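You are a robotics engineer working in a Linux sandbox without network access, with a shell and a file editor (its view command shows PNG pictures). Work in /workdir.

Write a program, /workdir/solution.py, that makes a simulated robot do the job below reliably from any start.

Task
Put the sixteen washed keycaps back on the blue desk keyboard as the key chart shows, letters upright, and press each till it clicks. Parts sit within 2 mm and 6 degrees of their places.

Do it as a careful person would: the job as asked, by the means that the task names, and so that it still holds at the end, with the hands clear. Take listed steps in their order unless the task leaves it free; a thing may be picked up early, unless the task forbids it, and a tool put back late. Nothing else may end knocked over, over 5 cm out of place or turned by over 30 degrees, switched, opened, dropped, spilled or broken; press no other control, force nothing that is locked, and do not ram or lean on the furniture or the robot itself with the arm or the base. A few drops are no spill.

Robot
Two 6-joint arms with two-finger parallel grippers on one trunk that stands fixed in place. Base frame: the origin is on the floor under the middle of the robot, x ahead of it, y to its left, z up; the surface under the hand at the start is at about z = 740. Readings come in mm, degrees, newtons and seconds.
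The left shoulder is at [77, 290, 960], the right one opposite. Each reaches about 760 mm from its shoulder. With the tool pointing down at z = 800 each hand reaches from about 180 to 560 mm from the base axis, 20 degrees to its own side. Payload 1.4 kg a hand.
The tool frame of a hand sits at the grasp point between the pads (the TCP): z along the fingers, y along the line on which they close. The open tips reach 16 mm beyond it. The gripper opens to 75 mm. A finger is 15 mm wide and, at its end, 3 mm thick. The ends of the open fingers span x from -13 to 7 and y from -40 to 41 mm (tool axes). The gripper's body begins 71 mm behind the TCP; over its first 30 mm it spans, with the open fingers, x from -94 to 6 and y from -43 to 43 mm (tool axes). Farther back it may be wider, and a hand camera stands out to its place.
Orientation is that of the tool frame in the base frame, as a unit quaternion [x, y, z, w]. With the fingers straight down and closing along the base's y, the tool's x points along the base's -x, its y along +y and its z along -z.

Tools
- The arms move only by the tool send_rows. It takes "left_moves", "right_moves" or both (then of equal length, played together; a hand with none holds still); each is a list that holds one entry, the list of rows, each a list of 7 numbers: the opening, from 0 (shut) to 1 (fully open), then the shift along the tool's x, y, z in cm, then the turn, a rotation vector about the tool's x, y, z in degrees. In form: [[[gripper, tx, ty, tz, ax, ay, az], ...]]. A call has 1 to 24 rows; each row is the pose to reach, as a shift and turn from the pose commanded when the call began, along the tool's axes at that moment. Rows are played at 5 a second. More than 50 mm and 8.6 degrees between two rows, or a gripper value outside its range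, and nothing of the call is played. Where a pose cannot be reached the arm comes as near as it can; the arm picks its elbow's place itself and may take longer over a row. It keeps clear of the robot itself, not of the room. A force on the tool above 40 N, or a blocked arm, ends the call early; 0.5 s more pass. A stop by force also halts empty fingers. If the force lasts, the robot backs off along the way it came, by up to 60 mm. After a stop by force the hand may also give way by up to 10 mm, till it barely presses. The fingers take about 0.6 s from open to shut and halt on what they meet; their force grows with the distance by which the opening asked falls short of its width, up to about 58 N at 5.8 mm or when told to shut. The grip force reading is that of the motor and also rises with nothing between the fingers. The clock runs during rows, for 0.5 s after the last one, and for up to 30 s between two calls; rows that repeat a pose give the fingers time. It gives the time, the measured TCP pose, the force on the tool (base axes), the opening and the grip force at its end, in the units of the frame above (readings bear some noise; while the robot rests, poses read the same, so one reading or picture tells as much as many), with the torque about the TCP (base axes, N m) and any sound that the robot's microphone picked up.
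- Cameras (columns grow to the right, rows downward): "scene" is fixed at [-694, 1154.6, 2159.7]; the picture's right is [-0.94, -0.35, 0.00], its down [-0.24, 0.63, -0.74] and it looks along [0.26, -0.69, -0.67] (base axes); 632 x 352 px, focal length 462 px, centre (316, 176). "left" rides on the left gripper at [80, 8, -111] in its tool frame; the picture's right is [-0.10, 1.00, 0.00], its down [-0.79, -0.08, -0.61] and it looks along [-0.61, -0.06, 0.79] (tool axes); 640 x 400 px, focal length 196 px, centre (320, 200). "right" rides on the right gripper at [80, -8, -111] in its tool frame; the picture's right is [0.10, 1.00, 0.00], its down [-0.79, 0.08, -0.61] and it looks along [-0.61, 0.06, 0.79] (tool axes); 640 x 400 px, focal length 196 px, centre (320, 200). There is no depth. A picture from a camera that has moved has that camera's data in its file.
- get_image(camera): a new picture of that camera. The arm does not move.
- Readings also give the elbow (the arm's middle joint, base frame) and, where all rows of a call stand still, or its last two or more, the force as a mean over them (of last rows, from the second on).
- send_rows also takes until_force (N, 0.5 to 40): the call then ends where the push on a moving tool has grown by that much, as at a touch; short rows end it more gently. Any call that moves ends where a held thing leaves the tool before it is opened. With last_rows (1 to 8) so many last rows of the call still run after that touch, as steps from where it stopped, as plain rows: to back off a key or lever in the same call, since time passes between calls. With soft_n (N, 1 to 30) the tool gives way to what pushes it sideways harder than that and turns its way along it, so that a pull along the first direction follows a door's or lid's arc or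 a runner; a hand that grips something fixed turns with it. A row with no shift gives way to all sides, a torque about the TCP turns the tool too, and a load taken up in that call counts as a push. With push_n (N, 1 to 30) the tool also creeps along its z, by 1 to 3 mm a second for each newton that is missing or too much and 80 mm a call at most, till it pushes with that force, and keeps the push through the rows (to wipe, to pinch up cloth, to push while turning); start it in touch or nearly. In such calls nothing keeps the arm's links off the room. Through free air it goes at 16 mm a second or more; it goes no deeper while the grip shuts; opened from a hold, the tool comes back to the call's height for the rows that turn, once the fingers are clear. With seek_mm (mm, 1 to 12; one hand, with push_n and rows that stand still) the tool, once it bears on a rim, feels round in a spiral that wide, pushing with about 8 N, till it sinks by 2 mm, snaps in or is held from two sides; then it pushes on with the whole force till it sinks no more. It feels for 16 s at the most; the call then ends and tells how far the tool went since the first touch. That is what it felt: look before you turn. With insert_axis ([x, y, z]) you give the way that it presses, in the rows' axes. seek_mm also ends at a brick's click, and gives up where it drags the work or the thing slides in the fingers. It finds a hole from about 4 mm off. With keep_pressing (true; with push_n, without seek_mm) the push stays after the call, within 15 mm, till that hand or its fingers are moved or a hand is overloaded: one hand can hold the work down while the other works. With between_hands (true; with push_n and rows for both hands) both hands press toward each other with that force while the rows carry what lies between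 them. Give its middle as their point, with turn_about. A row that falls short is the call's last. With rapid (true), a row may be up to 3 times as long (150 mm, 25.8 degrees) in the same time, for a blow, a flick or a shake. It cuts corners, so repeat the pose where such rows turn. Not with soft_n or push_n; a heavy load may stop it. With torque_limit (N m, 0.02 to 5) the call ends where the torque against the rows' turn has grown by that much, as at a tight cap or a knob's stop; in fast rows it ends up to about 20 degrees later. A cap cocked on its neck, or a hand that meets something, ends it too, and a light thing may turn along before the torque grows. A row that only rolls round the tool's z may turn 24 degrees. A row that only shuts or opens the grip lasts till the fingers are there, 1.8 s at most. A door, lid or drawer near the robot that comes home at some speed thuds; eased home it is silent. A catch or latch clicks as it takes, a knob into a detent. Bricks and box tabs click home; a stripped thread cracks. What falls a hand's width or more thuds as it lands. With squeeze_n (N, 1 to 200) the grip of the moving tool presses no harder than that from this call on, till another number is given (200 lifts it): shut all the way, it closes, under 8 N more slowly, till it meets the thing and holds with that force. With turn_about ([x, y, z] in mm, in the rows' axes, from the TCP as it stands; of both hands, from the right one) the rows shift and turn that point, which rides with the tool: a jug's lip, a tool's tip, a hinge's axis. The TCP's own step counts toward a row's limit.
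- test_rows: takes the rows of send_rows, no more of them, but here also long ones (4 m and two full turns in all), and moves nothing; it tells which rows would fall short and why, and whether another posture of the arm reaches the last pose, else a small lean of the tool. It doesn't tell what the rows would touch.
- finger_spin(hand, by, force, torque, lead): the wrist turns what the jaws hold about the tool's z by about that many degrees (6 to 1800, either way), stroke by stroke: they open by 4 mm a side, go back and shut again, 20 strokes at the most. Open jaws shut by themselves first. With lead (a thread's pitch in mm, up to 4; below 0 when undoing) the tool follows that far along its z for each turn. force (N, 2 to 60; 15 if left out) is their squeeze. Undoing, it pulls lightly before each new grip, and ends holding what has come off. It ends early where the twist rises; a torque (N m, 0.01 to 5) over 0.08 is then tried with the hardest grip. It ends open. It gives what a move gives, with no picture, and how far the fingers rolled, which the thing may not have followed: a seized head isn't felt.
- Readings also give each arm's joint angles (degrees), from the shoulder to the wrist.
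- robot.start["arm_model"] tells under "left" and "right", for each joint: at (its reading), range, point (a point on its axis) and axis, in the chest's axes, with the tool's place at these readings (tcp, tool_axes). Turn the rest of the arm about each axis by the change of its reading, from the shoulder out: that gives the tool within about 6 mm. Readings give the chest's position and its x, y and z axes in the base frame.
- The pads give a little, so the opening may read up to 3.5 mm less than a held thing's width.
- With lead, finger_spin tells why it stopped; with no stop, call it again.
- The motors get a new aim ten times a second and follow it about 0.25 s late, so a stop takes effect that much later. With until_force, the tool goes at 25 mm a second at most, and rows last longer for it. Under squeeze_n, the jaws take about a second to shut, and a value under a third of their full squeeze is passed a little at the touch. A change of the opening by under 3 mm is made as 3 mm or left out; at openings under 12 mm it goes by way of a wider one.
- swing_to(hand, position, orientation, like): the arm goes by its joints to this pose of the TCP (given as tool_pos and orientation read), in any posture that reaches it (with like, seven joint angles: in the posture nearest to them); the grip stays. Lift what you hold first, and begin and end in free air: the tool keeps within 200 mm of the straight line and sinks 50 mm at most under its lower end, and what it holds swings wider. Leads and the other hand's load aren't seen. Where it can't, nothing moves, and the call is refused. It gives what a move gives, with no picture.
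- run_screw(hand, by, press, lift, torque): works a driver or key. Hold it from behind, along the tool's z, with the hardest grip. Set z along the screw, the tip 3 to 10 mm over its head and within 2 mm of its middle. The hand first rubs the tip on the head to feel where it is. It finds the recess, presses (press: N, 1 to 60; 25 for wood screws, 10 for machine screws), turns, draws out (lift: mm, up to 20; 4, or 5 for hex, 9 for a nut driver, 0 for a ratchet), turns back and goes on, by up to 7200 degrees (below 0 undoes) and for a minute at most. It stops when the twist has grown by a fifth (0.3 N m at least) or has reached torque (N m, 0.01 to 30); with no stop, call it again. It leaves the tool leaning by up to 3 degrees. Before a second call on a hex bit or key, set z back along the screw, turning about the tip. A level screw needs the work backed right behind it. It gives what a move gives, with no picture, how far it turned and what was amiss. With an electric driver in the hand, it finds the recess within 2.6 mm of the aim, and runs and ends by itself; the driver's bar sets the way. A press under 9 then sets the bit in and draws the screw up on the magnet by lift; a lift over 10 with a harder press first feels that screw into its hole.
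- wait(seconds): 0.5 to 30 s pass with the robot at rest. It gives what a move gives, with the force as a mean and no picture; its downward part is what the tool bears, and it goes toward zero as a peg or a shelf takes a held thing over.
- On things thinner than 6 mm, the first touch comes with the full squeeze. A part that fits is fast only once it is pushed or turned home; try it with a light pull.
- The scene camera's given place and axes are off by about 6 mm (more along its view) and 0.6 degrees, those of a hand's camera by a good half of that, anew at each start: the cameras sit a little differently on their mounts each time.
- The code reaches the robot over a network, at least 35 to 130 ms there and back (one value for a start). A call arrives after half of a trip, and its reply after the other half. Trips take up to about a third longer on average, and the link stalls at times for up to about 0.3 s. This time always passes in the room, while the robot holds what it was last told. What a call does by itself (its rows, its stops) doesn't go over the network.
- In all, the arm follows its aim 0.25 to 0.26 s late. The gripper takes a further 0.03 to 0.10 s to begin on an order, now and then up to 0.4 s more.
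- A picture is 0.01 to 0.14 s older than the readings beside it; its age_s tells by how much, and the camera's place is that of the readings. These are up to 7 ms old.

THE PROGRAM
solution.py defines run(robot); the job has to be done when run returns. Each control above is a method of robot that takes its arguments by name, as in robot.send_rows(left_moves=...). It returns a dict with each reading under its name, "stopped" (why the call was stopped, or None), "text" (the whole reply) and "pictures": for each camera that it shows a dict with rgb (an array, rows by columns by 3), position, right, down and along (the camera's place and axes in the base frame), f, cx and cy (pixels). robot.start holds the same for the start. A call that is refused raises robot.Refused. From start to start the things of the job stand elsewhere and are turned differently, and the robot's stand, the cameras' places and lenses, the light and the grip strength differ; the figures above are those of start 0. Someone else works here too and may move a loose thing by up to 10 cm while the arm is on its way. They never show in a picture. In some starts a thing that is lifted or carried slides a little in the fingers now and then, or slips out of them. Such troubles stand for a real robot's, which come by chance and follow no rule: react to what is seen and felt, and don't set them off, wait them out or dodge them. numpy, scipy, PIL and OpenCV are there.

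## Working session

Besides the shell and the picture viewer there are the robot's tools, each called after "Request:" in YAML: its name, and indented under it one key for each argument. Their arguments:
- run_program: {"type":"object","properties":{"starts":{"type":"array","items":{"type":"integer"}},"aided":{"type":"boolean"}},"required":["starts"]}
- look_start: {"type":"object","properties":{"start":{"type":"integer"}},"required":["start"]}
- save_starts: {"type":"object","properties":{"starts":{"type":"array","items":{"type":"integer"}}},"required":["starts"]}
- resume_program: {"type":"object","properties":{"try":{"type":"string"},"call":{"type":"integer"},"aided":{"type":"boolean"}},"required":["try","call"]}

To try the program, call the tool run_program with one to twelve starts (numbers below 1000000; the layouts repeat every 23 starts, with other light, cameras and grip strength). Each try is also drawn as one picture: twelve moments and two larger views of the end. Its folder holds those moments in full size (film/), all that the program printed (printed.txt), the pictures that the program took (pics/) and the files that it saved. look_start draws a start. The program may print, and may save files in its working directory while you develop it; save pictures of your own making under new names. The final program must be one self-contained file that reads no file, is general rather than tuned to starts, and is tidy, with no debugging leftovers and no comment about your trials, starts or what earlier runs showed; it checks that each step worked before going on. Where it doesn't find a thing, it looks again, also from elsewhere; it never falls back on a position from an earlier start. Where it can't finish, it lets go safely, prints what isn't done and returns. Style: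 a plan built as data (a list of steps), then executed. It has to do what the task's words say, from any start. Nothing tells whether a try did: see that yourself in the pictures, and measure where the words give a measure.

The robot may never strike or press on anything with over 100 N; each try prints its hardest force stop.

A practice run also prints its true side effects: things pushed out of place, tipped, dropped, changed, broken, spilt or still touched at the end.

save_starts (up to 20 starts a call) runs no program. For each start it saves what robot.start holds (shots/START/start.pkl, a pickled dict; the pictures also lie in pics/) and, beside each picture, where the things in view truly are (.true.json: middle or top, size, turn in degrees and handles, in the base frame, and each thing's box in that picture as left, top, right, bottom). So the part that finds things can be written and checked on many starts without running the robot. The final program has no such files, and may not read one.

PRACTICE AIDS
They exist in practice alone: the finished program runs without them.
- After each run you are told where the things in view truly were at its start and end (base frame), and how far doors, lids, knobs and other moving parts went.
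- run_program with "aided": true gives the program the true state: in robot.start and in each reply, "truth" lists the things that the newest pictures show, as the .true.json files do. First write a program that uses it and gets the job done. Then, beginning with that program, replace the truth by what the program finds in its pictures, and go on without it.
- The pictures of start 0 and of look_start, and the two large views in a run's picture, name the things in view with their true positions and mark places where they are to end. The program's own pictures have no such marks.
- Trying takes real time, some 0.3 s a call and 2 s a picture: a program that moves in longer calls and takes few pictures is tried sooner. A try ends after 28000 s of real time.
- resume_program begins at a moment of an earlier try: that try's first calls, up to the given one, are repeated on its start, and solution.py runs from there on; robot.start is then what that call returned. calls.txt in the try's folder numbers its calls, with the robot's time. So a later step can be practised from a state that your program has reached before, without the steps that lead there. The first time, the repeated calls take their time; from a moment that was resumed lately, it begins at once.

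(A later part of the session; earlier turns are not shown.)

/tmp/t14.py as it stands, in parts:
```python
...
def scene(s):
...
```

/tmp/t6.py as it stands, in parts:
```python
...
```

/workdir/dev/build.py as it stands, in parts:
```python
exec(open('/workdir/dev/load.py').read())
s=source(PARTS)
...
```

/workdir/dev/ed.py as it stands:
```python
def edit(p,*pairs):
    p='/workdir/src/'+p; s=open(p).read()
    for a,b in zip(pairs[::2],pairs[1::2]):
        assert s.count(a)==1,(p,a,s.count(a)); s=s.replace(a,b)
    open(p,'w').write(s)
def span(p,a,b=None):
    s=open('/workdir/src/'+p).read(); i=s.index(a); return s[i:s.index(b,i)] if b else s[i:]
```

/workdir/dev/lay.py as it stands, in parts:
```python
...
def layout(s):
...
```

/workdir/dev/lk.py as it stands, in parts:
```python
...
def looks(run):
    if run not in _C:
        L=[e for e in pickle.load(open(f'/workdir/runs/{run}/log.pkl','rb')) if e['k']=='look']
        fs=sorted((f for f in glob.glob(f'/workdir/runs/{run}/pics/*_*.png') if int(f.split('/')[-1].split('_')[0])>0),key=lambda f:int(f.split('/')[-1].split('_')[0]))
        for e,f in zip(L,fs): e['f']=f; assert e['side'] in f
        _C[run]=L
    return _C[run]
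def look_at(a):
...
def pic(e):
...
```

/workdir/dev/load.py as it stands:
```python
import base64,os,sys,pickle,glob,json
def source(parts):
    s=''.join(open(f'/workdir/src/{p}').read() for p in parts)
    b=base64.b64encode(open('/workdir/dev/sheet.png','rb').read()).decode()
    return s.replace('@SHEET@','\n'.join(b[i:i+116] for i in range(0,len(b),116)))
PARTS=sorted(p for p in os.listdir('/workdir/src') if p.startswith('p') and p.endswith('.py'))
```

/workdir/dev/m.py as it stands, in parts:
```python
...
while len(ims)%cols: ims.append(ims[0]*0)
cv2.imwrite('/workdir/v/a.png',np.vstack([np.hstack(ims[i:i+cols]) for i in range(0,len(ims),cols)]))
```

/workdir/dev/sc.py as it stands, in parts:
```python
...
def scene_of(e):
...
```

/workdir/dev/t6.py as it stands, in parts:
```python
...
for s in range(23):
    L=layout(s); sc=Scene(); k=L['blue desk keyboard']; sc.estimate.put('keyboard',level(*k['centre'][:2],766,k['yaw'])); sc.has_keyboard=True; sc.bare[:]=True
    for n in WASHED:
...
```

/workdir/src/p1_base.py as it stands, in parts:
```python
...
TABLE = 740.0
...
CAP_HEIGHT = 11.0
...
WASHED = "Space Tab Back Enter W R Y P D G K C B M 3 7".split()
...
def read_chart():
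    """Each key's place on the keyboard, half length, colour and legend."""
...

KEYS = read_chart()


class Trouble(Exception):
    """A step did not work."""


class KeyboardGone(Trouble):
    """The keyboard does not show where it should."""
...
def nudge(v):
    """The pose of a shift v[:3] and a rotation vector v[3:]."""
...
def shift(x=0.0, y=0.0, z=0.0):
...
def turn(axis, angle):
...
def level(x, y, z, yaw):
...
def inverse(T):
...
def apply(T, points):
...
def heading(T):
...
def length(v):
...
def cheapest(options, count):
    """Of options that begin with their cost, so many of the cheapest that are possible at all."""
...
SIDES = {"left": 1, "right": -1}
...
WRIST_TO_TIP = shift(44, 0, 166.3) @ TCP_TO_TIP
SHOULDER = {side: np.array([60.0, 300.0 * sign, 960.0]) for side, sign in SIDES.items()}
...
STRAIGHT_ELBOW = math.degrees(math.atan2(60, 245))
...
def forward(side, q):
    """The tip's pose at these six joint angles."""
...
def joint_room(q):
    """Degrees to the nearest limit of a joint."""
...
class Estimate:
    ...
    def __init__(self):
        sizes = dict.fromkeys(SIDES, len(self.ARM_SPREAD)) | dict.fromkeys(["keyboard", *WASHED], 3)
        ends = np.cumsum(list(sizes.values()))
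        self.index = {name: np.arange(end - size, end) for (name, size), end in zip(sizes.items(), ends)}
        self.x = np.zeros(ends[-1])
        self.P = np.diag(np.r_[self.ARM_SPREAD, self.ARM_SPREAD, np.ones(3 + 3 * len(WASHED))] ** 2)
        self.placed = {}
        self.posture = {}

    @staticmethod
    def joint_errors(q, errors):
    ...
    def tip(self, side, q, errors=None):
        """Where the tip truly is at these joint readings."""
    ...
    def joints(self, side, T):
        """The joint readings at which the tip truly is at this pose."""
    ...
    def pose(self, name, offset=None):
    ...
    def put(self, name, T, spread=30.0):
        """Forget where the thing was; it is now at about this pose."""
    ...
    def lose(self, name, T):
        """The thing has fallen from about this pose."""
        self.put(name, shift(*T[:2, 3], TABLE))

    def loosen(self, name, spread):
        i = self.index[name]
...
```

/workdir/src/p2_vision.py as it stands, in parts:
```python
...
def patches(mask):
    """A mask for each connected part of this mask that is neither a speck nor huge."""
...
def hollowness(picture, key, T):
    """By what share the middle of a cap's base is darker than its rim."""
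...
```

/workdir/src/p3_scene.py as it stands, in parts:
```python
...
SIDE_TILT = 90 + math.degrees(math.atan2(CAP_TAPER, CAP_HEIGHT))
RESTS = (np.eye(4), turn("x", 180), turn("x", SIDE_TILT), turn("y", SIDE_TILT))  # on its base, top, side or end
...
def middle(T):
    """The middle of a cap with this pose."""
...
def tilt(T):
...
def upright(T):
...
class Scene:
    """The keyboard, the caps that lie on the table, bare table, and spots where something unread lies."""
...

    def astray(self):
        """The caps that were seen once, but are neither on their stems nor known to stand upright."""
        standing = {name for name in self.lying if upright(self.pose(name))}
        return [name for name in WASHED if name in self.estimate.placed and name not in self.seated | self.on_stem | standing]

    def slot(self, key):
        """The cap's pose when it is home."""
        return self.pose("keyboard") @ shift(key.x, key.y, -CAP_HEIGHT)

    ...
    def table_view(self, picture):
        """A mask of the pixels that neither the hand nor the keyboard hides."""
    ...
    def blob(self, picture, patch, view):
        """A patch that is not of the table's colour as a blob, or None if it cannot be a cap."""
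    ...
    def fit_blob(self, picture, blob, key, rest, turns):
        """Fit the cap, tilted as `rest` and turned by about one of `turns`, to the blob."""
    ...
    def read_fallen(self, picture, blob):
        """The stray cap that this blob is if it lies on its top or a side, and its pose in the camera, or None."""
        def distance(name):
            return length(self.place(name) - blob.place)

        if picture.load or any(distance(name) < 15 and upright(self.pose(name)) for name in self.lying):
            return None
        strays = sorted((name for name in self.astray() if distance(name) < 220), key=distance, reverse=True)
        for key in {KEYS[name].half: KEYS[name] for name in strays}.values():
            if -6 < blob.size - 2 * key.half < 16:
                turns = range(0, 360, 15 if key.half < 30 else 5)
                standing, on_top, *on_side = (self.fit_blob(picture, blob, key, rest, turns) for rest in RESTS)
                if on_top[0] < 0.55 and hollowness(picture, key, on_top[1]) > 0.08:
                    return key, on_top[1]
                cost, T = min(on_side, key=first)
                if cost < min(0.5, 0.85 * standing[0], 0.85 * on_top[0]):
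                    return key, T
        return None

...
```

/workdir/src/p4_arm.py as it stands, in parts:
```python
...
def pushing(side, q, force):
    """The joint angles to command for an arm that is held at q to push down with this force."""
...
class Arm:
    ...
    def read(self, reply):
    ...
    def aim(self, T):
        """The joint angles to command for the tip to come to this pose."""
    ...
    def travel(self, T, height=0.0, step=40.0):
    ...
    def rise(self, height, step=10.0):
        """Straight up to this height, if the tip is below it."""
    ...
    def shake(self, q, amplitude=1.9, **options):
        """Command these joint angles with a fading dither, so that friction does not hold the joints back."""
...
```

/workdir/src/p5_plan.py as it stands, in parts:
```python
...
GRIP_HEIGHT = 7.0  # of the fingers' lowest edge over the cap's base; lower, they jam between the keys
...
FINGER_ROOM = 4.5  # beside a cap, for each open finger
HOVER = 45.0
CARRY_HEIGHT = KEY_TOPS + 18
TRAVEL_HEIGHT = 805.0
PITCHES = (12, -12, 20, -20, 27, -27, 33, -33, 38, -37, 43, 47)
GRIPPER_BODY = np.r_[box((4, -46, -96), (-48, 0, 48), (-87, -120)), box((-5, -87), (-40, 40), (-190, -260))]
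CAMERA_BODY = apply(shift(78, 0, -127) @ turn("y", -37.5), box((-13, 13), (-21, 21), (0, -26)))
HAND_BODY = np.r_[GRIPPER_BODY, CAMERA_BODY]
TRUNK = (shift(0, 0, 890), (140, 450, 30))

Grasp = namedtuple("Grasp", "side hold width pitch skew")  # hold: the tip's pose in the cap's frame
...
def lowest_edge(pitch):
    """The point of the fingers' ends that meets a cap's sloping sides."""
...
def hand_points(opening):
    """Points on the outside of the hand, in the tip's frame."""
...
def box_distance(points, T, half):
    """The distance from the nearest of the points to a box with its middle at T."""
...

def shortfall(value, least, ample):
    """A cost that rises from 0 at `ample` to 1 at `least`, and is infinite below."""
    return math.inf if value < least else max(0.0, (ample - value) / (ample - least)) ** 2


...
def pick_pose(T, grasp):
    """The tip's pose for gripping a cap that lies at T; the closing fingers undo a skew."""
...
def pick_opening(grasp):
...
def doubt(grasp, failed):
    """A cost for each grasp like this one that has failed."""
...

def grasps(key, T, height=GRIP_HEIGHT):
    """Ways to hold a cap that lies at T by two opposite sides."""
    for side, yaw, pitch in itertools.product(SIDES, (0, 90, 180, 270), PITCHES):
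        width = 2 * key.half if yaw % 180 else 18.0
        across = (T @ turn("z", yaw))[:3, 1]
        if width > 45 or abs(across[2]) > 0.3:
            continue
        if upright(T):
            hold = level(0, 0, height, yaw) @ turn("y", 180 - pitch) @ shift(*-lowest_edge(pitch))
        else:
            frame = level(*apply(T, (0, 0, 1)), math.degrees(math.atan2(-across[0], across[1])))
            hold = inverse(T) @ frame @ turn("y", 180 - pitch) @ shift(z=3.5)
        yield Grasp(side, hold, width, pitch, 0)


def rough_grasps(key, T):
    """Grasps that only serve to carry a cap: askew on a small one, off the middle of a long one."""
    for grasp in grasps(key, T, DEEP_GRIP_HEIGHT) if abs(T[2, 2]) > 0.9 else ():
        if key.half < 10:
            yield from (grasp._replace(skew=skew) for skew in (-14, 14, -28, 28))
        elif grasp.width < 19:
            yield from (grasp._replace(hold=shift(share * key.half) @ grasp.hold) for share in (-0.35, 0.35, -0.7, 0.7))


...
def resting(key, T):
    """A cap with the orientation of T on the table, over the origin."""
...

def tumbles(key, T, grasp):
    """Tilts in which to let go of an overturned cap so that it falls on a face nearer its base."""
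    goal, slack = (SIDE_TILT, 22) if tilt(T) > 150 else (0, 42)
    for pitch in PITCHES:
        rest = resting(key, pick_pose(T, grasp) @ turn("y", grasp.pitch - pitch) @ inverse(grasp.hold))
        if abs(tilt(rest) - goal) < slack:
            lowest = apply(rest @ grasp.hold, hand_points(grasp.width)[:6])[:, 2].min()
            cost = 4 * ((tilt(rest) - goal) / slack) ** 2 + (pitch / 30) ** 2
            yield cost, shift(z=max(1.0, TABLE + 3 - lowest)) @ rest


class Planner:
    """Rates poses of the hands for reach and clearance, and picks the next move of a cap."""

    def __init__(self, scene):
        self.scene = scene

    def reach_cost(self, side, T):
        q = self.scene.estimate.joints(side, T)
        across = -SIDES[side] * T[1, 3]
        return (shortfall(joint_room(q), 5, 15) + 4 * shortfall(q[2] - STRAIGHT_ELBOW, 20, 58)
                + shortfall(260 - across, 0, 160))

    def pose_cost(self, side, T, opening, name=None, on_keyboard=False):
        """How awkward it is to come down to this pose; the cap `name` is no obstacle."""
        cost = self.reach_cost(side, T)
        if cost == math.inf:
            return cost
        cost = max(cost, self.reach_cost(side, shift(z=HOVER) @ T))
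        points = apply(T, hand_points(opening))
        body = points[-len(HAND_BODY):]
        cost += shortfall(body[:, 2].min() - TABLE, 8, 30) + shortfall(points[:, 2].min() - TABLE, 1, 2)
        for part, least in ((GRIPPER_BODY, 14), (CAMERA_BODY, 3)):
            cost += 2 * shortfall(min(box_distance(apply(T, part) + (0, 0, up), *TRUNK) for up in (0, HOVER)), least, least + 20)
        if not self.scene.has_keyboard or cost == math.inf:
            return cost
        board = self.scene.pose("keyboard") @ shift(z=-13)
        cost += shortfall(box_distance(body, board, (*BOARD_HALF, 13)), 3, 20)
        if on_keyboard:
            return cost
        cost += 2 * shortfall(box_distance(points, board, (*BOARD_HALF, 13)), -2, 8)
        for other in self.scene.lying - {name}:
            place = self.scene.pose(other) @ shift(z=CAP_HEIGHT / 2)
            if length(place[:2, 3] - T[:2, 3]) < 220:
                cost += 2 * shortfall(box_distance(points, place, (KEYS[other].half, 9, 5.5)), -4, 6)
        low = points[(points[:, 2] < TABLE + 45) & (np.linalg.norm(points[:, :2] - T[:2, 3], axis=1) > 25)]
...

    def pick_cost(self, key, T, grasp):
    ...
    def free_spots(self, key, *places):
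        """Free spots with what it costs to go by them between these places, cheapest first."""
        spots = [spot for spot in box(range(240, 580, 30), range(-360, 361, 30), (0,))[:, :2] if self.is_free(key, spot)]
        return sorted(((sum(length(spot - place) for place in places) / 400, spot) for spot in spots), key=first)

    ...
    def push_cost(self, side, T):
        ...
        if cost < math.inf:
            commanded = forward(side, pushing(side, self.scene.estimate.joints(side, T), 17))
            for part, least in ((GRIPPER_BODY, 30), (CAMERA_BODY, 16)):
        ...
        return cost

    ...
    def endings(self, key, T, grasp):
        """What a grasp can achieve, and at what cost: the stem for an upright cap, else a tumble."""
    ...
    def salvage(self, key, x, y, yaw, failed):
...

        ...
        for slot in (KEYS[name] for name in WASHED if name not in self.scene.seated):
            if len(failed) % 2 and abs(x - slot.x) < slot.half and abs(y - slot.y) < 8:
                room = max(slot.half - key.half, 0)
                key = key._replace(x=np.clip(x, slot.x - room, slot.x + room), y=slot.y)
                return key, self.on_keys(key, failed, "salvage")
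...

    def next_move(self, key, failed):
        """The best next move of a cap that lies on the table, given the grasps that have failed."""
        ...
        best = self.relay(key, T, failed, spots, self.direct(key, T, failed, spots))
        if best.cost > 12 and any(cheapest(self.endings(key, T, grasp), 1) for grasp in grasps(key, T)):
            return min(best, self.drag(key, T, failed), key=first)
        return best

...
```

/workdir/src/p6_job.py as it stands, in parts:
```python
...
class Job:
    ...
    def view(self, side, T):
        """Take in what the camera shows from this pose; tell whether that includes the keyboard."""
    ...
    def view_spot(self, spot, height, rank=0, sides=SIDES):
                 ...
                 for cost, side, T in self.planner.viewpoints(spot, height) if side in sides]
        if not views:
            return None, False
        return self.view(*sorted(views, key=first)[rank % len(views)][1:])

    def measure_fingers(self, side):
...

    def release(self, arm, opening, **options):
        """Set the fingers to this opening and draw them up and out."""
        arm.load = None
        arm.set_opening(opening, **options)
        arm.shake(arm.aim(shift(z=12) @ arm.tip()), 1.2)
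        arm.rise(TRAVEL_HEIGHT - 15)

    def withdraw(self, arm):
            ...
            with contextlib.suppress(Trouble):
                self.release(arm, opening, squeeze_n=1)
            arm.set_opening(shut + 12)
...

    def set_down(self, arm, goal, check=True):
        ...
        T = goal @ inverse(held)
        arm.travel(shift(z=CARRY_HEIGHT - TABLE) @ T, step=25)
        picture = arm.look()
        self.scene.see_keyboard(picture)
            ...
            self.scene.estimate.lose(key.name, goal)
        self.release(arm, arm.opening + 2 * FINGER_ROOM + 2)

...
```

```bash
cd /workdir; cat > /tmp/c2.py <<'E'
exec(open('/workdir/dev/load.py').read()); exec(source(PARTS))
X=pickle.load(open('/tmp/trunkX.pkl','rb'))
h=np.array([x[2] for x in X])
G=np.array([apply(T,GRIPPER_BODY) for s,T,_ in X]); C=np.array([apply(T,CAMERA_BODY) for s,T,_ in X])
img=np.full((760,1400,3),255,np.uint8)
def dist(P,c,hf):
    o=np.abs(P-c)-hf; return (np.linalg.norm(np.maximum(o,0),axis=-1)+np.minimum(o.max(-1),0)).min(-1)
dg=dist(G,(0,0,890),(140,450,30)); dc=dist(C,(0,0,890),(140,450,30))
cam=C.mean(1)
for i in np.argsort(h):
    if h[i] and dg[i]-14<dc[i]-3 and dg[i]<20: continue
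    col=(0,0,255) if h[i] else (200,200,200)
    x,y,z=cam[i]
    if abs(y)<200: cv2.circle(img,(int(2*(x-50)),int(2*(1080-z))),2,col,-1)
    else: cv2.circle(img,(int(450+2*(x-50)),int(2*(1080-z))),2,col,-1)
    if z<850: cv2.circle(img,(int(950+2*(x-50)),int(380-y*0.8)),2,col,-1)
for x in (100,150,200):
    for o in (0,450,950): cv2.line(img,(o+2*(x-50),0),(o+2*(x-50),760),(255,180,0))
for z in range(750,1051,50): cv2.line(img,(0,2*(1080-z)),(900,2*(1080-z)),(255,180,0)); cv2.putText(img,str(z),(0,2*(1080-z)),0,.4,(0,0,0))
for y in range(-400,401,100): cv2.line(img,(950,int(380-y*.8)),(1400,int(380-y*.8)),(255,180,0)); cv2.putText(img,str(y),(950,int(380-y*.8)),0,.4,(0,0,0))
cv2.imwrite('/workdir/v/a.png',img)
E
python3 /tmp/c2.py
```

```text
(no output)
```

View /workdir/v/a.png

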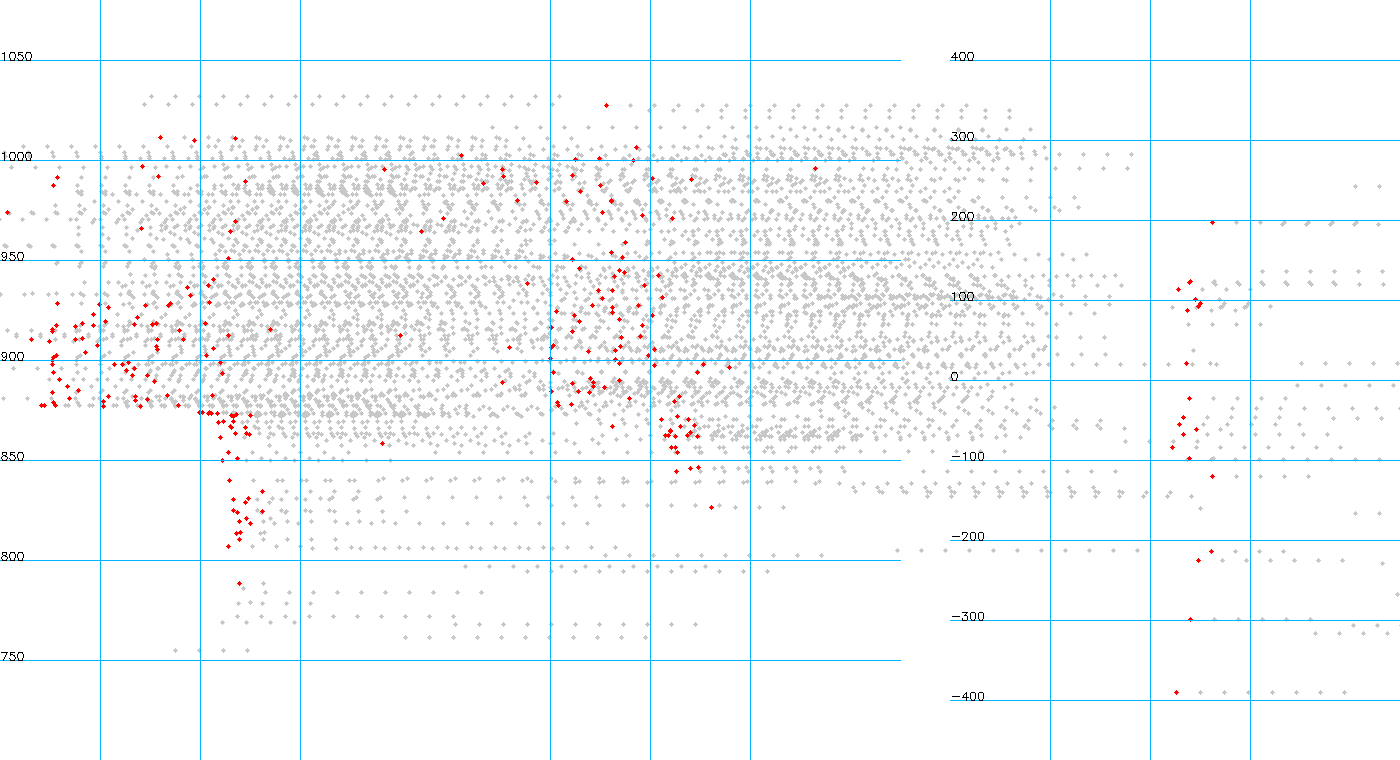

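```bash
cd /workdir; cat > /tmp/c3.py <<'E'
exec(open('/workdir/dev/load.py').read()); exec(source(PARTS))
from scipy.optimize import minimize
X=pickle.load(open('/tmp/trunkX.pkl','rb'))
h=np.array([x[2] for x in X])
keep=h|np.roll(h,-1)|np.roll(h,-2)|(np.arange(len(h))%5==0)
X=[x for x,k in zip(X,keep) if k]; h=h[keep]
def edges(B,n=4):
    return np.unique(np.concatenate([np.linspace(a,b,n) for a in B for b in B]).round(1),axis=0)
sets=dict(g1=GRIPPER_BODY[:18],g2=GRIPPER_BODY[18:],c=CAMERA_BODY,f=hand_points(22)[:36])
Ts=np.array([T for _,T,_ in X])
P={k:np.einsum('nij,pj->npi',Ts[:,:3,:3],v)+Ts[:,None,:3,3] for k,v in sets.items()}
def dist(P,c,hf):
    o=np.abs(P-c)-hf; return (np.linalg.norm(np.maximum(o,0),axis=-1)+np.minimum(o.max(-1),0)).min(-1)
def margin(p):
    fx,lo,hi,m1,m2,mc,ux=p
    return np.min([np.minimum(dist(P[k],(0,0,(lo+hi)/2),(fx,450,(hi-lo)/2)),dist(P[k],(0,0,950),(ux,450,120)))-m for k,m in (('g1',m1),('g2',m2),('c',mc),('f',m1))],0)
def loss(p): 
    m=margin(p); return np.logaddexp(0,np.where(h,m,-m)/4).clip(0,4).mean()
best=None
for p0 in ([140,800,850,10,10,10,60],[140,780,870,5,5,5,80],[150,700,850,5,5,5,50],[140,860,920,14,14,3,0]):
    r=minimize(loss,p0,method='Powell'); print(r.x.round(),round(r.fun,3),round(loss(p0),3))
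    if best is None or r.fun<best.fun: best=r
m=margin(best.x); print(np.percentile(m[h],[0,10,50,75,90,97,100]).round(),np.percentile(m[~h],[0,1,3,10]).round())
for (s,T,hh),mm in sorted(zip(X,m),key=lambda r:-r[1]*r[0][2])[:14]:
    c=apply(T,CAMERA_BODY).mean(0); w=(T@inverse(WRIST_TO_TIP))[:3,3]
    print(s,T[:3,3].round(),'margin',round(mm),'cam',c.round(),'wrist',w.round())
E
python3 /tmp/c3.py
```

```text
[ 152.  779.  860.    6. -110.   -2. -232.] 0.223 0.397
[ 149.  785.  861.    8.  -63. -187.   58.] 0.279 0.521
[ 152.  695.  862.    5. -191.   -4. -112.] 0.233 0.325
[ 153.  783.  863.    4.  -44. -231.    0.] 0.276 0.786
[-22. -12.  -3.   0.   4.  17.  73.] [-15.  -4.  -2.   4.]
right [ 246. -338.  842.] margin 73 cam [ 131. -319.  954.] wrist [ 246. -338. 1030.]
left [246. 335. 853.] margin 65 cam [135. 261. 945.] wrist [ 220.  318. 1039.]
right [ 222. -275.  806.] margin 55 cam [ 137. -288.  944.] wrist [ 267. -267.  989.]
right [ 222. -315.  821.] margin 55 cam [ 138. -297.  959.] wrist [ 267. -325. 1004.]
left [222. 251. 819.] margin 48 cam [136. 289. 951.] wrist [ 254.  237. 1004.]
right [ 234. -306.  802.] margin 47 cam [ 131. -277.  924.] wrist [ 249. -311.  989.]
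left [210. 334. 863.] margin 46 cam [ 125.  325. 1001.] wrist [ 256.  339. 1046.]
right [ 198. -247.  863.] margin 34 cam [ 113. -257. 1000.] wrist [ 244. -241. 1045.]
left [198. 337. 829.] margin 33 cam [126. 326. 974.] wrist [ 260.  346. 1006.]
left [198. 331. 867.] margin 33 cam [ 84. 351. 980.] wrist [ 200.  331. 1055.]
right [ 198. -362.  847.] margin 31 cam [ 115. -339.  984.] wrist [ 242. -375. 1029.]
left [198. 356. 835.] margin 30 cam [131. 324. 979.] wrist [ 253.  382. 1013.]
left [198. 368. 808.] margin 29 cam [115. 348. 946.] wrist [243. 379. 991.]
right [ 198. -324.  781.] margin 29 cam [ 115. -307.  919.] wrist [ 244. -333.  963.]
```

```bash
cd /workdir; cat >> /tmp/c3.py <<'E'
def margin2(p):
    sx,sy,top=p
    m=[dist(P[k],(0,0,820),(152,450,41))-mm for k,mm in (('g1',6),('c',-2))]
    for k,mm in (('g1',6),('c',-2)):
        Q=P[k].copy(); Q[...,1]=np.abs(Q[...,1]); m.append(dist(Q,(60,300,900),(sx,sy,top))-mm)
    return np.min(m,0)
def loss2(p):
    m=margin2(p); return np.logaddexp(0,np.where(h,m,-m)/4).clip(0,4).mean()
r=minimize(loss2,[55,40,90],method='Powell'); print(r.x.round(),r.fun); m=margin2(r.x); print(np.percentile(m[h],[0,10,50,75,90,97,100]).round(),np.percentile(m[~h],[0,1,3,10]).round())
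E
python3 /tmp/c3.py | tail -2; (time python3 dev/t6.py) > /tmp/t6_old.txt 2>&1; cat /tmp/t6_old.txt | cut -c1-260
```

```text
[64. 39. 89.] 0.41699376892237283
[-34. -13.  -1.  14.  39.  65.  78.] [-25.  -8.  -3.   3.]
0 4s Tab:r-12 l-12 | W:r12 l-12 | Y:l20 | P:r20 | D:l27 l12 | G:l20 | C:l20 | M:r47 l-12
1 3s Tab:r12 l12 | Back:r33 r-12 | Enter:l33 r-12 | W:l20 | R:l-20 r20 | Y:r20 | D:l27 l20 | G:r20 | C:l33 | M:l12 r12 | 3:r27 | 7:l20 r-12
2 3s Tab:l27 r12 | W:r20 | Y:l27 | P:r20 | D:r20 | G:r33 | K:r43s14 r12 | C:l38 r12 | M:l27 | 3:r-20 | 7:l33
3 3s Tab:l-20 | Back:r27 r12 | W:r12 l12 | R:l-12 l12 | P:r20 | D:l20 | K:r27 | C:l-12 l12 | B:l12 l12 | M:l38 l12 | 3:r-12 l12 | 7:l38 l20
4 2s Tab:r-33 | Back:r20 | W:r-27 | R:l-20 | Y:l20 | D:l-20 | C:l27 r-12 | B:r20 | 3:r-27 | 7:r43 r-12
5 3s Space:l20 | Tab:r43 l12 | Back:r20 | W:l27 | R:l20 | P:r38 l20 | G:l20 | C:l43s-14 l-12 | B:r12 l12
6 4s Tab:r27 l12 | W:r-20 l-12 | R:l43 l-12 | Y:l33 l-12 | P:r27 r20 | G:r12 l12 | K:r12 r20 | C:l-20 | M:l27 l12 | 3:r12 l-12 | 7:l-12 l-12
7 2s Tab:r12 l12 | Enter:l20 | W:r33 | R:l20 | Y:l12 l12 | D:l27 | C:l20 l-12 | B:r20 | 3:r12 l12 | 7:l20
8 2s Tab:r47 l-12 | Back:r20 | Enter:l38 r12 | R:l20 | Y:l43s28 l-12 | P:r20 | D:l43 l12 | K:r20 | C:l43s14 l12 | 3:l33
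9 3s Tab:r27 l12 | Enter:l12 r12 | W:r12 l12 | R:l33 l12 | Y:l33 | D:l12 l12 | G:r20 | B:r20 | 3:l27 | 7:r12 r20
10 5s Tab:l12 r12 | Back:r33 | Enter:r20 r33 | W:l47 r12 | R:l-12 r12 | Y:r20 | P:r-20 | D:l12 r12 | G:r27 | C:l12 r12 | 3:l20 r12 | 7:r20
11 2s Back:r12 l20 | Enter:l20 | Y:r33 | P:r27 | D:r27 | G:r12 r12 | K:r20 | M:r12 r12 | 3:r20 | 7:r43 l12
12 2s Tab:r27 | Enter:r20 | W:r20 | D:l12 l12 | G:r12 r12 | B:r20 | M:l33 | 3:r20 | 7:l12 r12
13 4s Tab:r12 l12 | Enter:l20 | W:r12 l-12 | R:l-20 | Y:l-20 | P:l47 l12 | G:l-20 | K:l43 r12 | C:r20 | B:r20 | M:l-20 | 3:l20
14 4s Tab:r-12 l12 | Back:r-27 r12 | Enter:l12 r12 | W:l27 | P:r12 l12 | D:l27 l-12 | G:r-12 l-12 | K:r33 | 3:r43 l12
15 3s Back:l20 r12 | Enter:l27 | R:l-27 l12 | D:l38 l-12 | G:r38 l12 | B:r20 | 3:r12 l12 | 7:l20
16 4s Tab:l27 | Back:r20 | Enter:l12 r-12 | W:r43 | R:r43s14 r-20 | P:r20 | D:r20 | K:r33 r-12 | C:r20 | B:r38 r-12 | M:l12 r-12 | 3:r27 | 7:DRAG[-54.  45.]r45 l47 r20
17 3s Back:r-27 r12 | W:r27 l12 | Y:l12 l12 | D:l27 | G:r27 | C:l-20 | B:r20 | M:l20 l12 | 3:r27 l12 | 7:l27
18 3s Tab:r12 l-12 | Back:l38 r12 | Enter:r20 | W:l20 | Y:r27 | D:l27 | G:r20 | C:l33 | M:l20 | 3:r12 l-12 | 7:r27
19 3s Back:l27 | Enter:l20 | W:r33 l-12 | P:r-20 l12 | D:l33 l-12 | K:r20 | B:l38 l12
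20 3s Space:DRAG[-66. -24.]l30 l12 | Tab:l27 l12 | Back:r20 | Enter:r38 r-12 | W:r27 | R:l-27 l12 | C:r33 l12 | M:r27 | 3:r27 | 7:r20
21 2s Enter:r-20 | W:r20 | R:r-20 | Y:r43 r12 | D:r27 | K:r27 | C:l27 | B:r-20 | 3:r20
22 3s Tab:l38 l-12 | Enter:r43 r12 | W:r12 l12 | Y:r27 l12 | P:r-33 r12 | G:r20 | K:r27 r12 | C:r47 l12 | M:l12 l12 | 7:l20

real	1m10.648s
user	1m10.681s
sys	0m0.043s
```

```bash
cd /workdir; sed -i "s/m=\[dist(P\[k\],(0,0,820),(152,450,41))-mm for k,mm in (('g1',6),('c',-2))\]/m=[dist(P[k],(0,0,820),(152,450,41))-mm for k,mm in (('g1',6),('c',-2),('f',6))]/; /^for p0 in/,/^    print(s,T/d" /tmp/c3.py; python3 /tmp/c3.py | tail -2
```

```text
[ 48.  33. 186.] 0.20876072648069002
[-23. -13.  -4.  -1.   3.   6.  13.] [-16.  -6.  -3.   3.]
```

```bash
cd /workdir; cp -r src src_v5; cat > /tmp/e.py <<'E'
exec(open('/workdir/dev/ed.py').read())
edit('p5_plan.py',
"TRUNK = (shift(0, 0, 890), (140, 450, 30))\n",
"TRUNK = [(shift(0, 0, 820), (154, 450, 43)), *((shift(*place), (50, 35, 125)) for place in SHOULDER.values())]\n",
'''def shortfall(value''','''def trunk_room(side, q):
    """How far the hand is from the robot's own body at these joint angles, as the arm itself reckons."""
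    points = apply(forward(side, q), hand_points(22))
    return min(box_distance(points, *block) for block in TRUNK)


def shortfall(value''',
span('p5_plan.py','    def reach_cost','    def pose_cost'),
'''    def reach_cost(self, side, T):
        q = self.scene.estimate.joints(side, T)
        across = -SIDES[side] * T[1, 3]
        cost = (shortfall(joint_room(q), 5, 15) + 4 * shortfall(q[2] - STRAIGHT_ELBOW, 20, 58)
                + shortfall(260 - across, 0, 160))
        return cost + 2 * shortfall(trunk_room(side, q), 2, 22) if cost < math.inf else cost

''',
'''        for part, least in ((GRIPPER_BODY, 14), (CAMERA_BODY, 3)):
            cost += 2 * shortfall(min(box_distance(apply(T, part) + (0, 0, up), *TRUNK) for up in (0, HOVER)), least, least + 20)
''','',
span('p5_plan.py','            commanded = forward(','        return cost\n\n    def stem_cost'),
'''            room = trunk_room(side, pushing(side, self.scene.estimate.joints(side, T), 17))
            cost += np.interp(room, (-15, 0, 12), (6, 2, 0))
''')
E
python3 /tmp/e.py; (time python3 dev/t6.py) > /tmp/t6_new.txt 2>&1; diff <(sed 's/ [0-9]*s / /' /tmp/t6_old.txt | tr '|' '\n' | sed 's/^ *//;s/ *$//') <(sed 's/ [0-9]*s / /' /tmp/t6_new.txt | tr '|' '\n'| sed 's/^ *//;s/ *$//') | grep '^[<>]' | tr '\n' ' ' | cut -c1-2500; grep -n "^4 " /tmp/t6_new.txt; grep -n "Error" /tmp/t6_new.txt
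```

```text
< D:l27 l12 > D:l20 < R:l-20 r20 > R:l27 < 3 Tab:l-20 < Back:r27 r12 > 3 Back:r27 r12 < 4 Tab:r-33 > 4 Tab:r-20 < W:r-27 < R:l-20 < Y:l20 > W:r-20 < 3:r-27 < Back:r20 > Back:l27 > K:r-20 < D:r27 > D:r20 < 14 Tab:r-12 l12 > 14 Tab:l27 < R:l-27 l12 < 17 Back:r-27 r12 < W:r27 l12 < Y:l12 l12 > 17 W:r27 l12 > Y:l-12 l12 > P:l20 < C:l-20 < 18 Tab:r12 l-12 > 18 Tab:r-12 l-12 < 3:r12 l-12 > 3:r-12 l-12 < R:l-27 l12 > R:r27 > Y:r-12 r12 < P:r-33 r12 < real	1m10.648s < user	1m10.681s < sys	0m0.043s > real	1m20.817s > user	1m20.848s > sys	0m0.048s 
5:4 2s Tab:r-20 | Back:r20 | W:r-20 | D:l-20 | C:l27 r-12 | B:r20 | 7:r43 r-12
```

```bash
cd /workdir; cat /tmp/b8.py; cat dev/sc.py; grep -n "pick Space\|seat Space" runs/041*/out.txt | cut -c1-140 | head -20
```

```text
exec(open('/workdir/dev/sc.py').read())
S=pickle.load(open('/tmp/fallen.pkl','rb'))
S=[s for s in S if s[3]!='up']+[s for s in S if s[3]=='up'][::4]
new=cap_layers; g=dict(globals()); exec(open('/tmp/p2_old.py').read().split('# ---------------------------------------------------------------- seeing the caps')[1],g); old=g['cap_layers']
for run,n,name,kind,yaw,place in S:
    e=look_at('%s:%d'%(run,n)); sc=scene_of(e); p=pic(e); view=sc.table_view(p); key=KEYS[name]
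    b=min((b for b in (sc.blob(p,pa,view) for pa in patches(p.warm&view)) if b is not None),key=lambda b:length(b.place-place))
    o=''
    for cap_layers in (old,new):
        f=[sc.fit_blob(p,b,key,r,range(0,360,15 if key.half<30 else 5)) for r in RESTS]
        o+=' | '+' '.join('%.2f'%x[0] for x in f)+' h%5.2f'%hollowness(p,key,f[1][1])
    print(run[:3],n,name,kind,o)
exec(open('/workdir/dev/off.py').read()); exec(open('/workdir/dev/lk.py').read())
def scene_of(e):
    sc=Scene(); sc.estimate.put('keyboard',e['board']); sc.has_keyboard=True; sc.seated=set(e['seated']); cam=e['tip']@e['mount']
    sc.camera=lambda p:cam
    def see(picture,name,rough,*a): sc.estimate.put(name,rough); return True
    sc.estimate.see=see
    return sc
runs/041_start0/out.txt:490:[729 1434s] == seat Space inf
runs/041_start0/out.txt:492:[729 1434s]   pick Space left p12 s0 w18 [425. 232. 740.] 92 tilt 0
runs/041_start0/out.txt:1153:[1907 3213s]   pick Space left p27 s0 w18 [566. 122. 740.] 138 tilt 0
runs/041_start28/out.txt:1293:[2149 4165s] == seat Space inf
runs/041_start28/out.txt:1295:[2149 4165s]   pick Space left p20 s0 w18 [570. 358. 740.] 150 tilt 0
runs/041_start36/out.txt:331:[457 962s] == seat Space inf
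runs/041_start36/out.txt:363:[502 1092s]   pick Space right p20 s0 w18 [ 541. -120.  740.] 97 tilt 0
runs/041_start36/out.txt:448:[643 1353s]   pick Space left p12 s0 w18 [242. -78. 740.] 89 tilt 0
runs/041_start37/out.txt:580:[850 1854s] == seat Space inf
runs/041_start37/out.txt:582:[850 1854s]   pick Space left p12 s0 w18 [327. 238. 740.] 82 tilt 0
runs/041_start37/out.txt:673:[991 2127s]   pick Space right p12 s0 w18 [298. -76. 751.] -149 tilt 180
runs/041_start37/out.txt:677:[995 2141s]   pick Space left p12 s0 w18 [303. -71. 740.] 30 tilt 0
runs/041_start37/out.txt:681:[999 2151s]   pick Space left p12 s0 w18 [291. -79. 740.] 31 tilt 0
runs/041_start37/out.txt:685:[1004 2168s]   pick Space right p20 s0 w18 [304. -72. 740.] 31 tilt 0
runs/041_start37/out.txt:713:[1038 2227s]   pick Space left p12 s0 w18 [302. -71. 740.] 30 tilt 0
runs/041_start37/out.txt:741:[1077 2303s]   pick Space left p12 s0 w18 [292. -79. 740.] 31 tilt 0
runs/041_start37/out.txt:769:[1114 2374s]   pick Space right p20 s0 w18 [301. -71. 740.] 30 tilt 0
runs/041_start37/out.txt:799:[1150 2437s]   pick Space left p12 s0 w18 [301. -71. 740.] 30 tilt 0
runs/041_start37/out.txt:831:[1197 2534s]   pick Space left p-33 s0 w18 [292. -79. 740.] 31 tilt 0
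runs/041_start37/out.txt:845:[1235 2640s]   pick Space left p38 s0 w18 [298. -76. 751.] -150 tilt 180
```

```bash
cd /workdir; cat dev/lk.py | head -20; cat > /tmp/c4.py <<'E'
exec(open('/workdir/dev/sc.py').read())
key=KEYS['Space']
for run,lo,hi,place,step in (('041_start37',960,1245,(298,-76),5),('041_start36',630,660,(242,-78),3),('041_start37',850,860,(327,238),2)):
  L=[e for e in pickle.load(open(f'/workdir/runs/{run}/log.pkl','rb')) if e['k']=='look' and lo<e['n']<hi]
  for e in L[:4]+L[4::step]:
    e=look_at('%s:%d'%(run,e['n'])); sc=scene_of(e); p=pic(e); view=sc.table_view(p)
    B=[b for b in (sc.blob(p,pa,view) for pa in patches(p.warm&view)) if b is not None and length(b.place-place)<30]
    if not B: continue
    b=B[0]
    f=[sc.fit_blob(p,b,key,r,range(0,360,5)) for r in RESTS[:3]]
    print(run[-2:],e['n'],'z%d'%e['tip'][2,3],'size %d'%b.size,' '.join('%.2f'%x[0] for x in f),'h%5.2f'%hollowness(p,key,f[1][1]))
E
python3 /tmp/c4.py
```

```text
import glob,pickle,json,cv2
_C={}
def looks(run):
    if run not in _C:
        L=[e for e in pickle.load(open(f'/workdir/runs/{run}/log.pkl','rb')) if e['k']=='look']
        fs=sorted((f for f in glob.glob(f'/workdir/runs/{run}/pics/*_*.png') if int(f.split('/')[-1].split('_')[0])>0),key=lambda f:int(f.split('/')[-1].split('_')[0]))
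        for e,f in zip(L,fs): e['f']=f; assert e['side'] in f
        _C[run]=L
    return _C[run]
def look_at(a):
    r,n=a.split(':'); return [e for e in looks(r) if e['n']<=int(n)][-1]
def pic(e):
    j=json.load(open(e['f'][:-4]+'.json')); j['rgb']=cv2.imread(e['f'])[:,:,::-1]
    return Picture(j,e['side'],e['q'],e['opening'],e['mount'],e['load'] and Load(KEYS[e['load'][0]],None,e['load'][1],e['opening']))
37 980 z795 size 100 1.15 1.01 1.19 h-39.88
37 991 z842 size 124 0.34 0.24 0.47 h 0.11
37 1010 z760 size 128 0.36 0.49 0.53 h-0.28
37 1024 z748 size 120 0.39 0.22 0.53 h 0.23
37 1042 z792 size 126 0.36 0.36 0.51 h-0.07
37 1059 z747 size 120 0.49 0.34 0.63 h 0.03
37 1076 z748 size 118 0.45 0.27 0.58 h 0.03
37 1094 z748 size 121 0.48 0.26 0.61 h 0.27
37 1108 z748 size 119 0.45 0.26 0.60 h 0.20
37 1124 z748 size 120 0.46 0.24 0.58 h 0.15
37 1138 z749 size 117 0.42 0.23 0.55 h 0.29
37 1156 z759 size 124 0.39 0.45 0.60 h-0.14
37 1172 z747 size 120 0.45 0.28 0.60 h-0.01
37 1192 z748 size 119 0.45 0.29 0.60 h 0.05
37 1218 z758 size 121 0.73 0.60 0.84 h 0.01
37 1244 z761 size 140 0.59 0.54 0.73 h-0.05
36 631 z790 size 99 0.28 0.21 0.72 h-0.33
36 642 z846 size 122 0.09 0.13 0.30 h-1.07
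36 646 z792 size 126 0.13 0.31 0.29 h-0.66
36 648 z761 size 127 0.21 0.47 0.36 h-0.36
36 650 z748 size 127 0.38 0.65 0.54 h-0.35
37 853 z794 size 125 0.07 0.19 0.24 h-0.91
37 855 z762 size 127 0.16 0.31 0.38 h-0.78
37 857 z748 size 128 0.38 0.53 0.59 h-0.92
```

```bash
cd /workdir; cat > /tmp/e.py <<'E'
exec(open('/workdir/dev/ed.py').read())
edit('p1_base.py',
"        self.placed = {}\n        self.posture = {}\n","        self.placed = {}\n        self.fallen = set()\n        self.posture = {}\n",
"        self.put(name, shift(*T[:2, 3], TABLE))\n","        self.put(name, shift(*T[:2, 3], TABLE))\n        self.fallen.add(name)\n")
edit('p3_scene.py',
span('p3_scene.py','    def astray','    def slot'),
'''    def standing(self):
        """The caps that surely stand upright on the table; a blank one that has fallen may only seem to."""
        return {name for name in self.lying if upright(self.pose(name))
                and (KEYS[name].legend is not None or name not in self.estimate.fallen)}

    def astray(self):
        """The caps that were seen once, but are neither on their stems nor known to stand upright."""
        accounted = self.seated | self.on_stem | self.standing()
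        return [name for name in WASHED if name in self.estimate.placed and name not in accounted]

''',
"any(distance(name) < 15 and upright(self.pose(name)) for name in self.lying)","any(distance(name) < 15 for name in self.standing())",
"hollowness(picture, key, on_top[1]) > 0.08:","hollowness(picture, key, on_top[1]) > (-0.2 if is_bar(key) else 0.08):")
edit('p1_base.py','''KEYS = read_chart()

''','''KEYS = read_chart()


def is_bar(key):
    """Whether this is the space bar, which is blank and too long to be gripped by its ends."""
    return key.legend is None

''')
edit('p5_plan.py',
span('p5_plan.py','def grasps(key','def rough_grasps'),
'''def grasps(key, T, height=GRIP_HEIGHT):
    """Ways to hold a cap that lies at T by two opposite faces."""
    widths = {1: 18.0, 2: CAP_HEIGHT + 2} if is_bar(key) else {0: 2 * key.half, 1: 18.0}
    for side, (axis, width), sign, pitch in itertools.product(SIDES, widths.items(), (1, -1), PITCHES):
        x, y, z = sign * T[:3, axis]
        if abs(z) > 0.3:
            continue
        if upright(T):
            places, reach = [(0, 0, height)], -lowest_edge(pitch)
        elif is_bar(key):
            places, reach = [(0, 0, CAP_HEIGHT / 2)] if axis == 2 else [(-50, 0, 1), (50, 0, 1)], (0, 0, 3.5)
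        else:
            places, reach = [(0, 0, 1)], (0, 0, 3.5)
        for place in places:
            hand = level(*apply(T, place), math.degrees(math.atan2(-x, y))) @ turn("y", 180 - pitch) @ shift(*reach)
            yield Grasp(side, inverse(T) @ hand, width, pitch, 0)


''',
span('p5_plan.py','def tumbles','class Planner'),
'''def tumbles(key, T, grasp):
    """Tilts in which to let go of an overturned cap so that it falls on a face nearer its base.

    From its top a cap goes by way of a side, but the space bar is tipped end over end.
    """
    goal, slack, pitches = 0, 42, PITCHES
    if tilt(T) > 150:
        goal, slack, pitches = (0, 72, STEEP_PITCHES) if is_bar(key) else (SIDE_TILT, 22, PITCHES)
    for pitch, roll in [*((pitch, 0) for pitch in pitches), (grasp.pitch, -64), (grasp.pitch, 64)]:
        hand = pick_pose(T, grasp) @ turn("y", grasp.pitch) @ turn("x", roll) @ turn("y", -pitch)
        rest = resting(key, hand @ inverse(grasp.hold))
        unsteady = goal and (roll or (key.half > 10 and abs(rest[2, 0]) > 0.3))
        if abs(tilt(rest) - goal) < slack and not unsteady:
            lowest = apply(rest @ grasp.hold, hand_points(pick_opening(grasp))[:6])[:, 2].min()
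            cost = 4 * ((tilt(rest) - goal) / slack) ** 2 + (pitch / 30) ** 2 + abs(roll) / 30
            yield cost, shift(z=max(1.0, TABLE + 3 - lowest)) @ rest


def remoteness(spot):
    """A cost for a spot on the table so near the trunk, or so far out, that some grasps are barred."""
    away = min(length(spot - shoulder[:2]) for shoulder in SHOULDER.values())
    return np.interp(spot[0], (240, 330), (1, 0)) + np.interp(away, (420, 520), (0, 1))


''',
"PITCHES = (12, -12, 20, -20, 27, -27, 33, -33, 38, -37, 43, 47)\n","PITCHES = (12, -12, 20, -20, 27, -27, 33, -33, 38, -37, 43, 47)\nSTEEP_PITCHES = (66, -66, 73, -73, 80, -80)\n",
"return sorted(((sum(length(spot - place) for place in places) / 400, spot) for spot in spots), key=first)",
"return sorted(((remoteness(spot) + sum(length(spot - place) for place in places) / 400, spot)\n                       for spot in spots), key=first)",
"if len(failed) % 2 and abs(x - slot.x) < slot.half and abs(y - slot.y) < 8:\n                room = max(slot.half - key.half, 0)\n",
"room = slot.half - key.half\n            if len(failed) % 2 and room >= 0 and abs(x - slot.x) < slot.half and abs(y - slot.y) < 8:\n",
'''        if best.cost > 12 and any(cheapest(self.endings(key, T, grasp), 1) for grasp in grasps(key, T)):
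''','''        if best.cost > 12 and min(self.pick_cost(key, T, grasp) + doubt(grasp, failed)
                                  for grasp in grasps(key, T) if cheapest(self.endings(key, T, grasp), 1)) > 3:
''')
edit('p6_job.py',
'''        if not views:
            return None, False
        return self.view(*sorted(views, key=first)[rank % len(views)][1:])
''','''        if views:
            with contextlib.suppress(Trouble):
                return self.view(*sorted(views, key=first)[rank % len(views)][1:])
        return None, False
''',
'''    def release(self, arm, opening, **options):
        """Set the fingers to this opening and draw them up and out."""
''','''    def release(self, arm, opening, way, **options):
        """Set the fingers to this opening, draw them out this way, and go up."""
''',
"arm.shake(arm.aim(shift(z=12) @ arm.tip()), 1.2)\n        arm.rise(TRAVEL_HEIGHT - 15)","arm.shake(arm.aim(shift(*way) @ arm.tip()), 1.2)\n        arm.rise(TRAVEL_HEIGHT - 15)",
"self.release(arm, opening, squeeze_n=1)","self.release(arm, opening, (0, 0, 12), squeeze_n=1)",
"self.release(arm, arm.opening + 2 * FINGER_ROOM + 2)","self.release(arm, arm.opening + 2 * FINGER_ROOM + 2, -22 * T[:3, 2])",
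"        arm.travel(shift(z=CARRY_HEIGHT - TABLE) @ T, step=25)\n","        above = shift(z=CARRY_HEIGHT - TABLE) @ T\n        arm.travel(above, above[2, 3], step=25)\n")
E
python3 /tmp/e.py; sed -i 's/_wrap(Job, .release., before=lambda s, arm, o, \*\*k:/_wrap(Job, "release", before=lambda s, arm, o, w, **k:/' dev/debug.py; grep -n "legend is" src/*.py | cut -c1-170
cat > dev/t7.py <<'E'
exec(open('/workdir/dev/off.py').read())
import time
rng=np.random.default_rng(1)
for name in ('Space','Back','Tab','Y'):
  for ri,rest in enumerate(RESTS[1:3]):
    o=[]
    for s in range(6):
        L=layout(s); sc=Scene(); k=L['blue desk keyboard']; sc.estimate.put('keyboard',level(*k['centre'][:2],766,k['yaw'])); sc.has_keyboard=True; sc.bare[:]=True
        pl=Planner(sc); key=KEYS[name]; spots=pl.free_spots(key,np.array(k['centre'][:2])); spot=spots[rng.integers(40)][1]
        sc.estimate.put(name,level(*spot,0,rng.uniform(0,360))@resting(key,rest)); sc.lying.add(name); d=''; t=time.time()
        for i in range(6):
            m=pl.next_move(key,[])
            if m.cost==math.inf: d+='FAIL'; break
            d+='%s%s%d/w%d:%.0f>%s '%('DRAG'*(m.action=='drag'),m.grasp.side[0],m.grasp.pitch,m.grasp.width,m.cost,'stem' if m.goal is None else round(tilt(m.goal)))
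            if m.goal is None: break
            g=m.goal; tl=tilt(g)
            if 1<tl<75: g=level(*middle(g)[:2],740,heading(g))
            elif 75<tl<130:
                ax=np.cross((0,0,1),g[:3,2]); ax/=length(ax); g=shift(*middle(g)[:2])@resting(key,nudge(np.r_[0,0,0,ax*(SIDE_TILT-tl)])@g)
            sc.estimate.put(name,g)
        o.append(d+'(%.0fs)'%(time.time()-t))
    print(name,'top' if ri==0 else 'side',' | '.join(o))
E
python3 dev/t7.py
```

```text
src/p1_base.py:78:    return key.legend is None
src/p2_vision.py:215:            if key.legend is None or key.name in missing or not picture.shows(top, visible, 0.55):
src/p2_vision.py:252:        if key.legend is not None:
src/p2_vision.py:304:    elif eye_height > CAP_HEIGHT and key.legend is not None:
src/p3_scene.py:54:                and (KEYS[name].legend is not None or name not in self.estimate.fallen)}
src/p3_scene.py:102:            if key.legend is None:
src/p3_scene.py:160:            if keys[0].legend is None:
src/p3_scene.py:192:        if key.name in self.lying and (key.legend is None or not upright(seen)):
src/p3_scene.py:205:        if reading is None or reading[0].legend is None:
src/p5_plan.py:238:        options = [(0.0, held), (0.3 if key.legend is None else math.inf, held @ turn("z", 180))]
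src/p6_job.py:201:        if key.legend is not None and picture.sharpness(top) > 0.85:
Space top r47/w18:9>67 r20/w18:2>stem (0s) | r47/w18:9>67 r12/w18:1>stem (0s) | l47/w18:9>67 l-12/w18:4>0 r-12/w18:1>stem (1s) | l12/w18:11>180 l12/w18:11>180 l12/w18:11>180 l12/w18:11>180 l12/w18:11>180 l12/w18:11>180 (11s) | r12/w18:11>180 r47/w18:9>67 r-12/w18:0>stem (3s) | l12/w18:11>180 l12/w18:11>180 l12/w18:11>180 l12/w18:11>180 l12/w18:11>180 l12/w18:11>180 (9s)
Space side l12/w13:7>38 l12/w18:0>stem (1s) | l12/w13:7>38 l20/w18:2>stem (1s) | l12/w13:7>38 l12/w18:4>0 r-12/w18:1>stem (1s) | l12/w13:7>38 l12/w18:1>stem (1s) | r12/w13:7>38 r12/w18:0>stem (1s) | r12/w13:7>38 r12/w18:3>0 l-12/w18:0>stem (1s)
Back top l38/w37:2>109 l43/w37:4>26 l20/w37:2>stem (1s) | r38/w37:3>109 r43/w37:4>26 r-12/w18:0>stem (1s) | l47/w37:1>106 l47/w37:3>22 r12/w18:1>stem (1s) | l43/w37:2>104 l47/w37:3>22 l12/w18:4>0 r12/w18:0>stem (1s) | l-33/w37:3>109 l-33/w37:4>26 l12/w18:0>stem (1s) | r47/w37:1>106 r47/w37:3>22 r27/w18:3>stem (1s)
Back side l12/w37:5>102 r47/w37:3>22 r12/w18:1>stem (0s) | r47/w37:3>22 r12/w18:1>stem (0s) | r-12/w37:6>102 r47/w37:3>22 r20/w37:2>stem (1s) | l47/w37:3>22 l12/w18:4>0 r12/w18:0>stem (1s) | r43/w37:4>26 r-20/w37:3>stem (0s) | l47/w37:3>22 l27/w37:4>stem (0s)
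Tab top r47/w27:2>106 l43/w27:4>26 l12/w18:0>stem (1s) | r47/w27:1>106 r38/w27:4>31 l12/w18:1>stem (1s) | l47/w27:2>106 l47/w27:4>22 r-12/w18:1>stem (1s) | l47/w27:1>106 l47/w27:3>22 l12/w18:0>stem (1s) | r47/w27:2>106 l43/w27:5>32 r-20/w18:4>stem (1s) | l47/w27:1>106 l47/w27:3>22 l12/w18:0>stem (1s)
Tab side l38/w27:4>31 l12/w18:0>stem (0s) | l47/w27:4>22 l12/w18:1>stem (0s) | r47/w27:3>22 r12/w18:0>stem (0s) | r47/w27:3>22 r12/w18:4>0 l12/w18:0>stem (1s) | r12/w27:5>102 r47/w27:3>22 r12/w18:6>0 r-20/w18:4>stem (1s) | l47/w27:3>22 l12/w18:0>stem (0s)
Y top l47/w18:1>106 l47/w18:3>22 l-12/w18:1>stem (1s) | r47/w18:1>106 r43/w18:4>26 r20/w18:1>stem (1s) | l47/w18:2>106 r43/w18:4>26 r-12/w18:1>stem (1s) | l47/w18:2>106 l43/w18:4>26 l12/w18:1>stem (1s) | l47/w18:2>106 l47/w18:3>22 l12/w18:1>stem (1s) | l47/w18:1>106 r47/w18:4>22 l-12/w18:1>stem (1s)
Y side l43/w18:4>26 l12/w18:0>stem (0s) | r-12/w18:5>102 r47/w18:3>22 r20/w18:1>stem (1s) | r47/w18:4>22 r-12/w18:0>stem (0s) | l47/w18:3>22 l12/w18:1>stem (0s) | r12/w18:5>102 r47/w18:3>22 l-12/w18:0>stem (1s) | l-33/w18:5>26 l12/w18:1>stem (0s)
```

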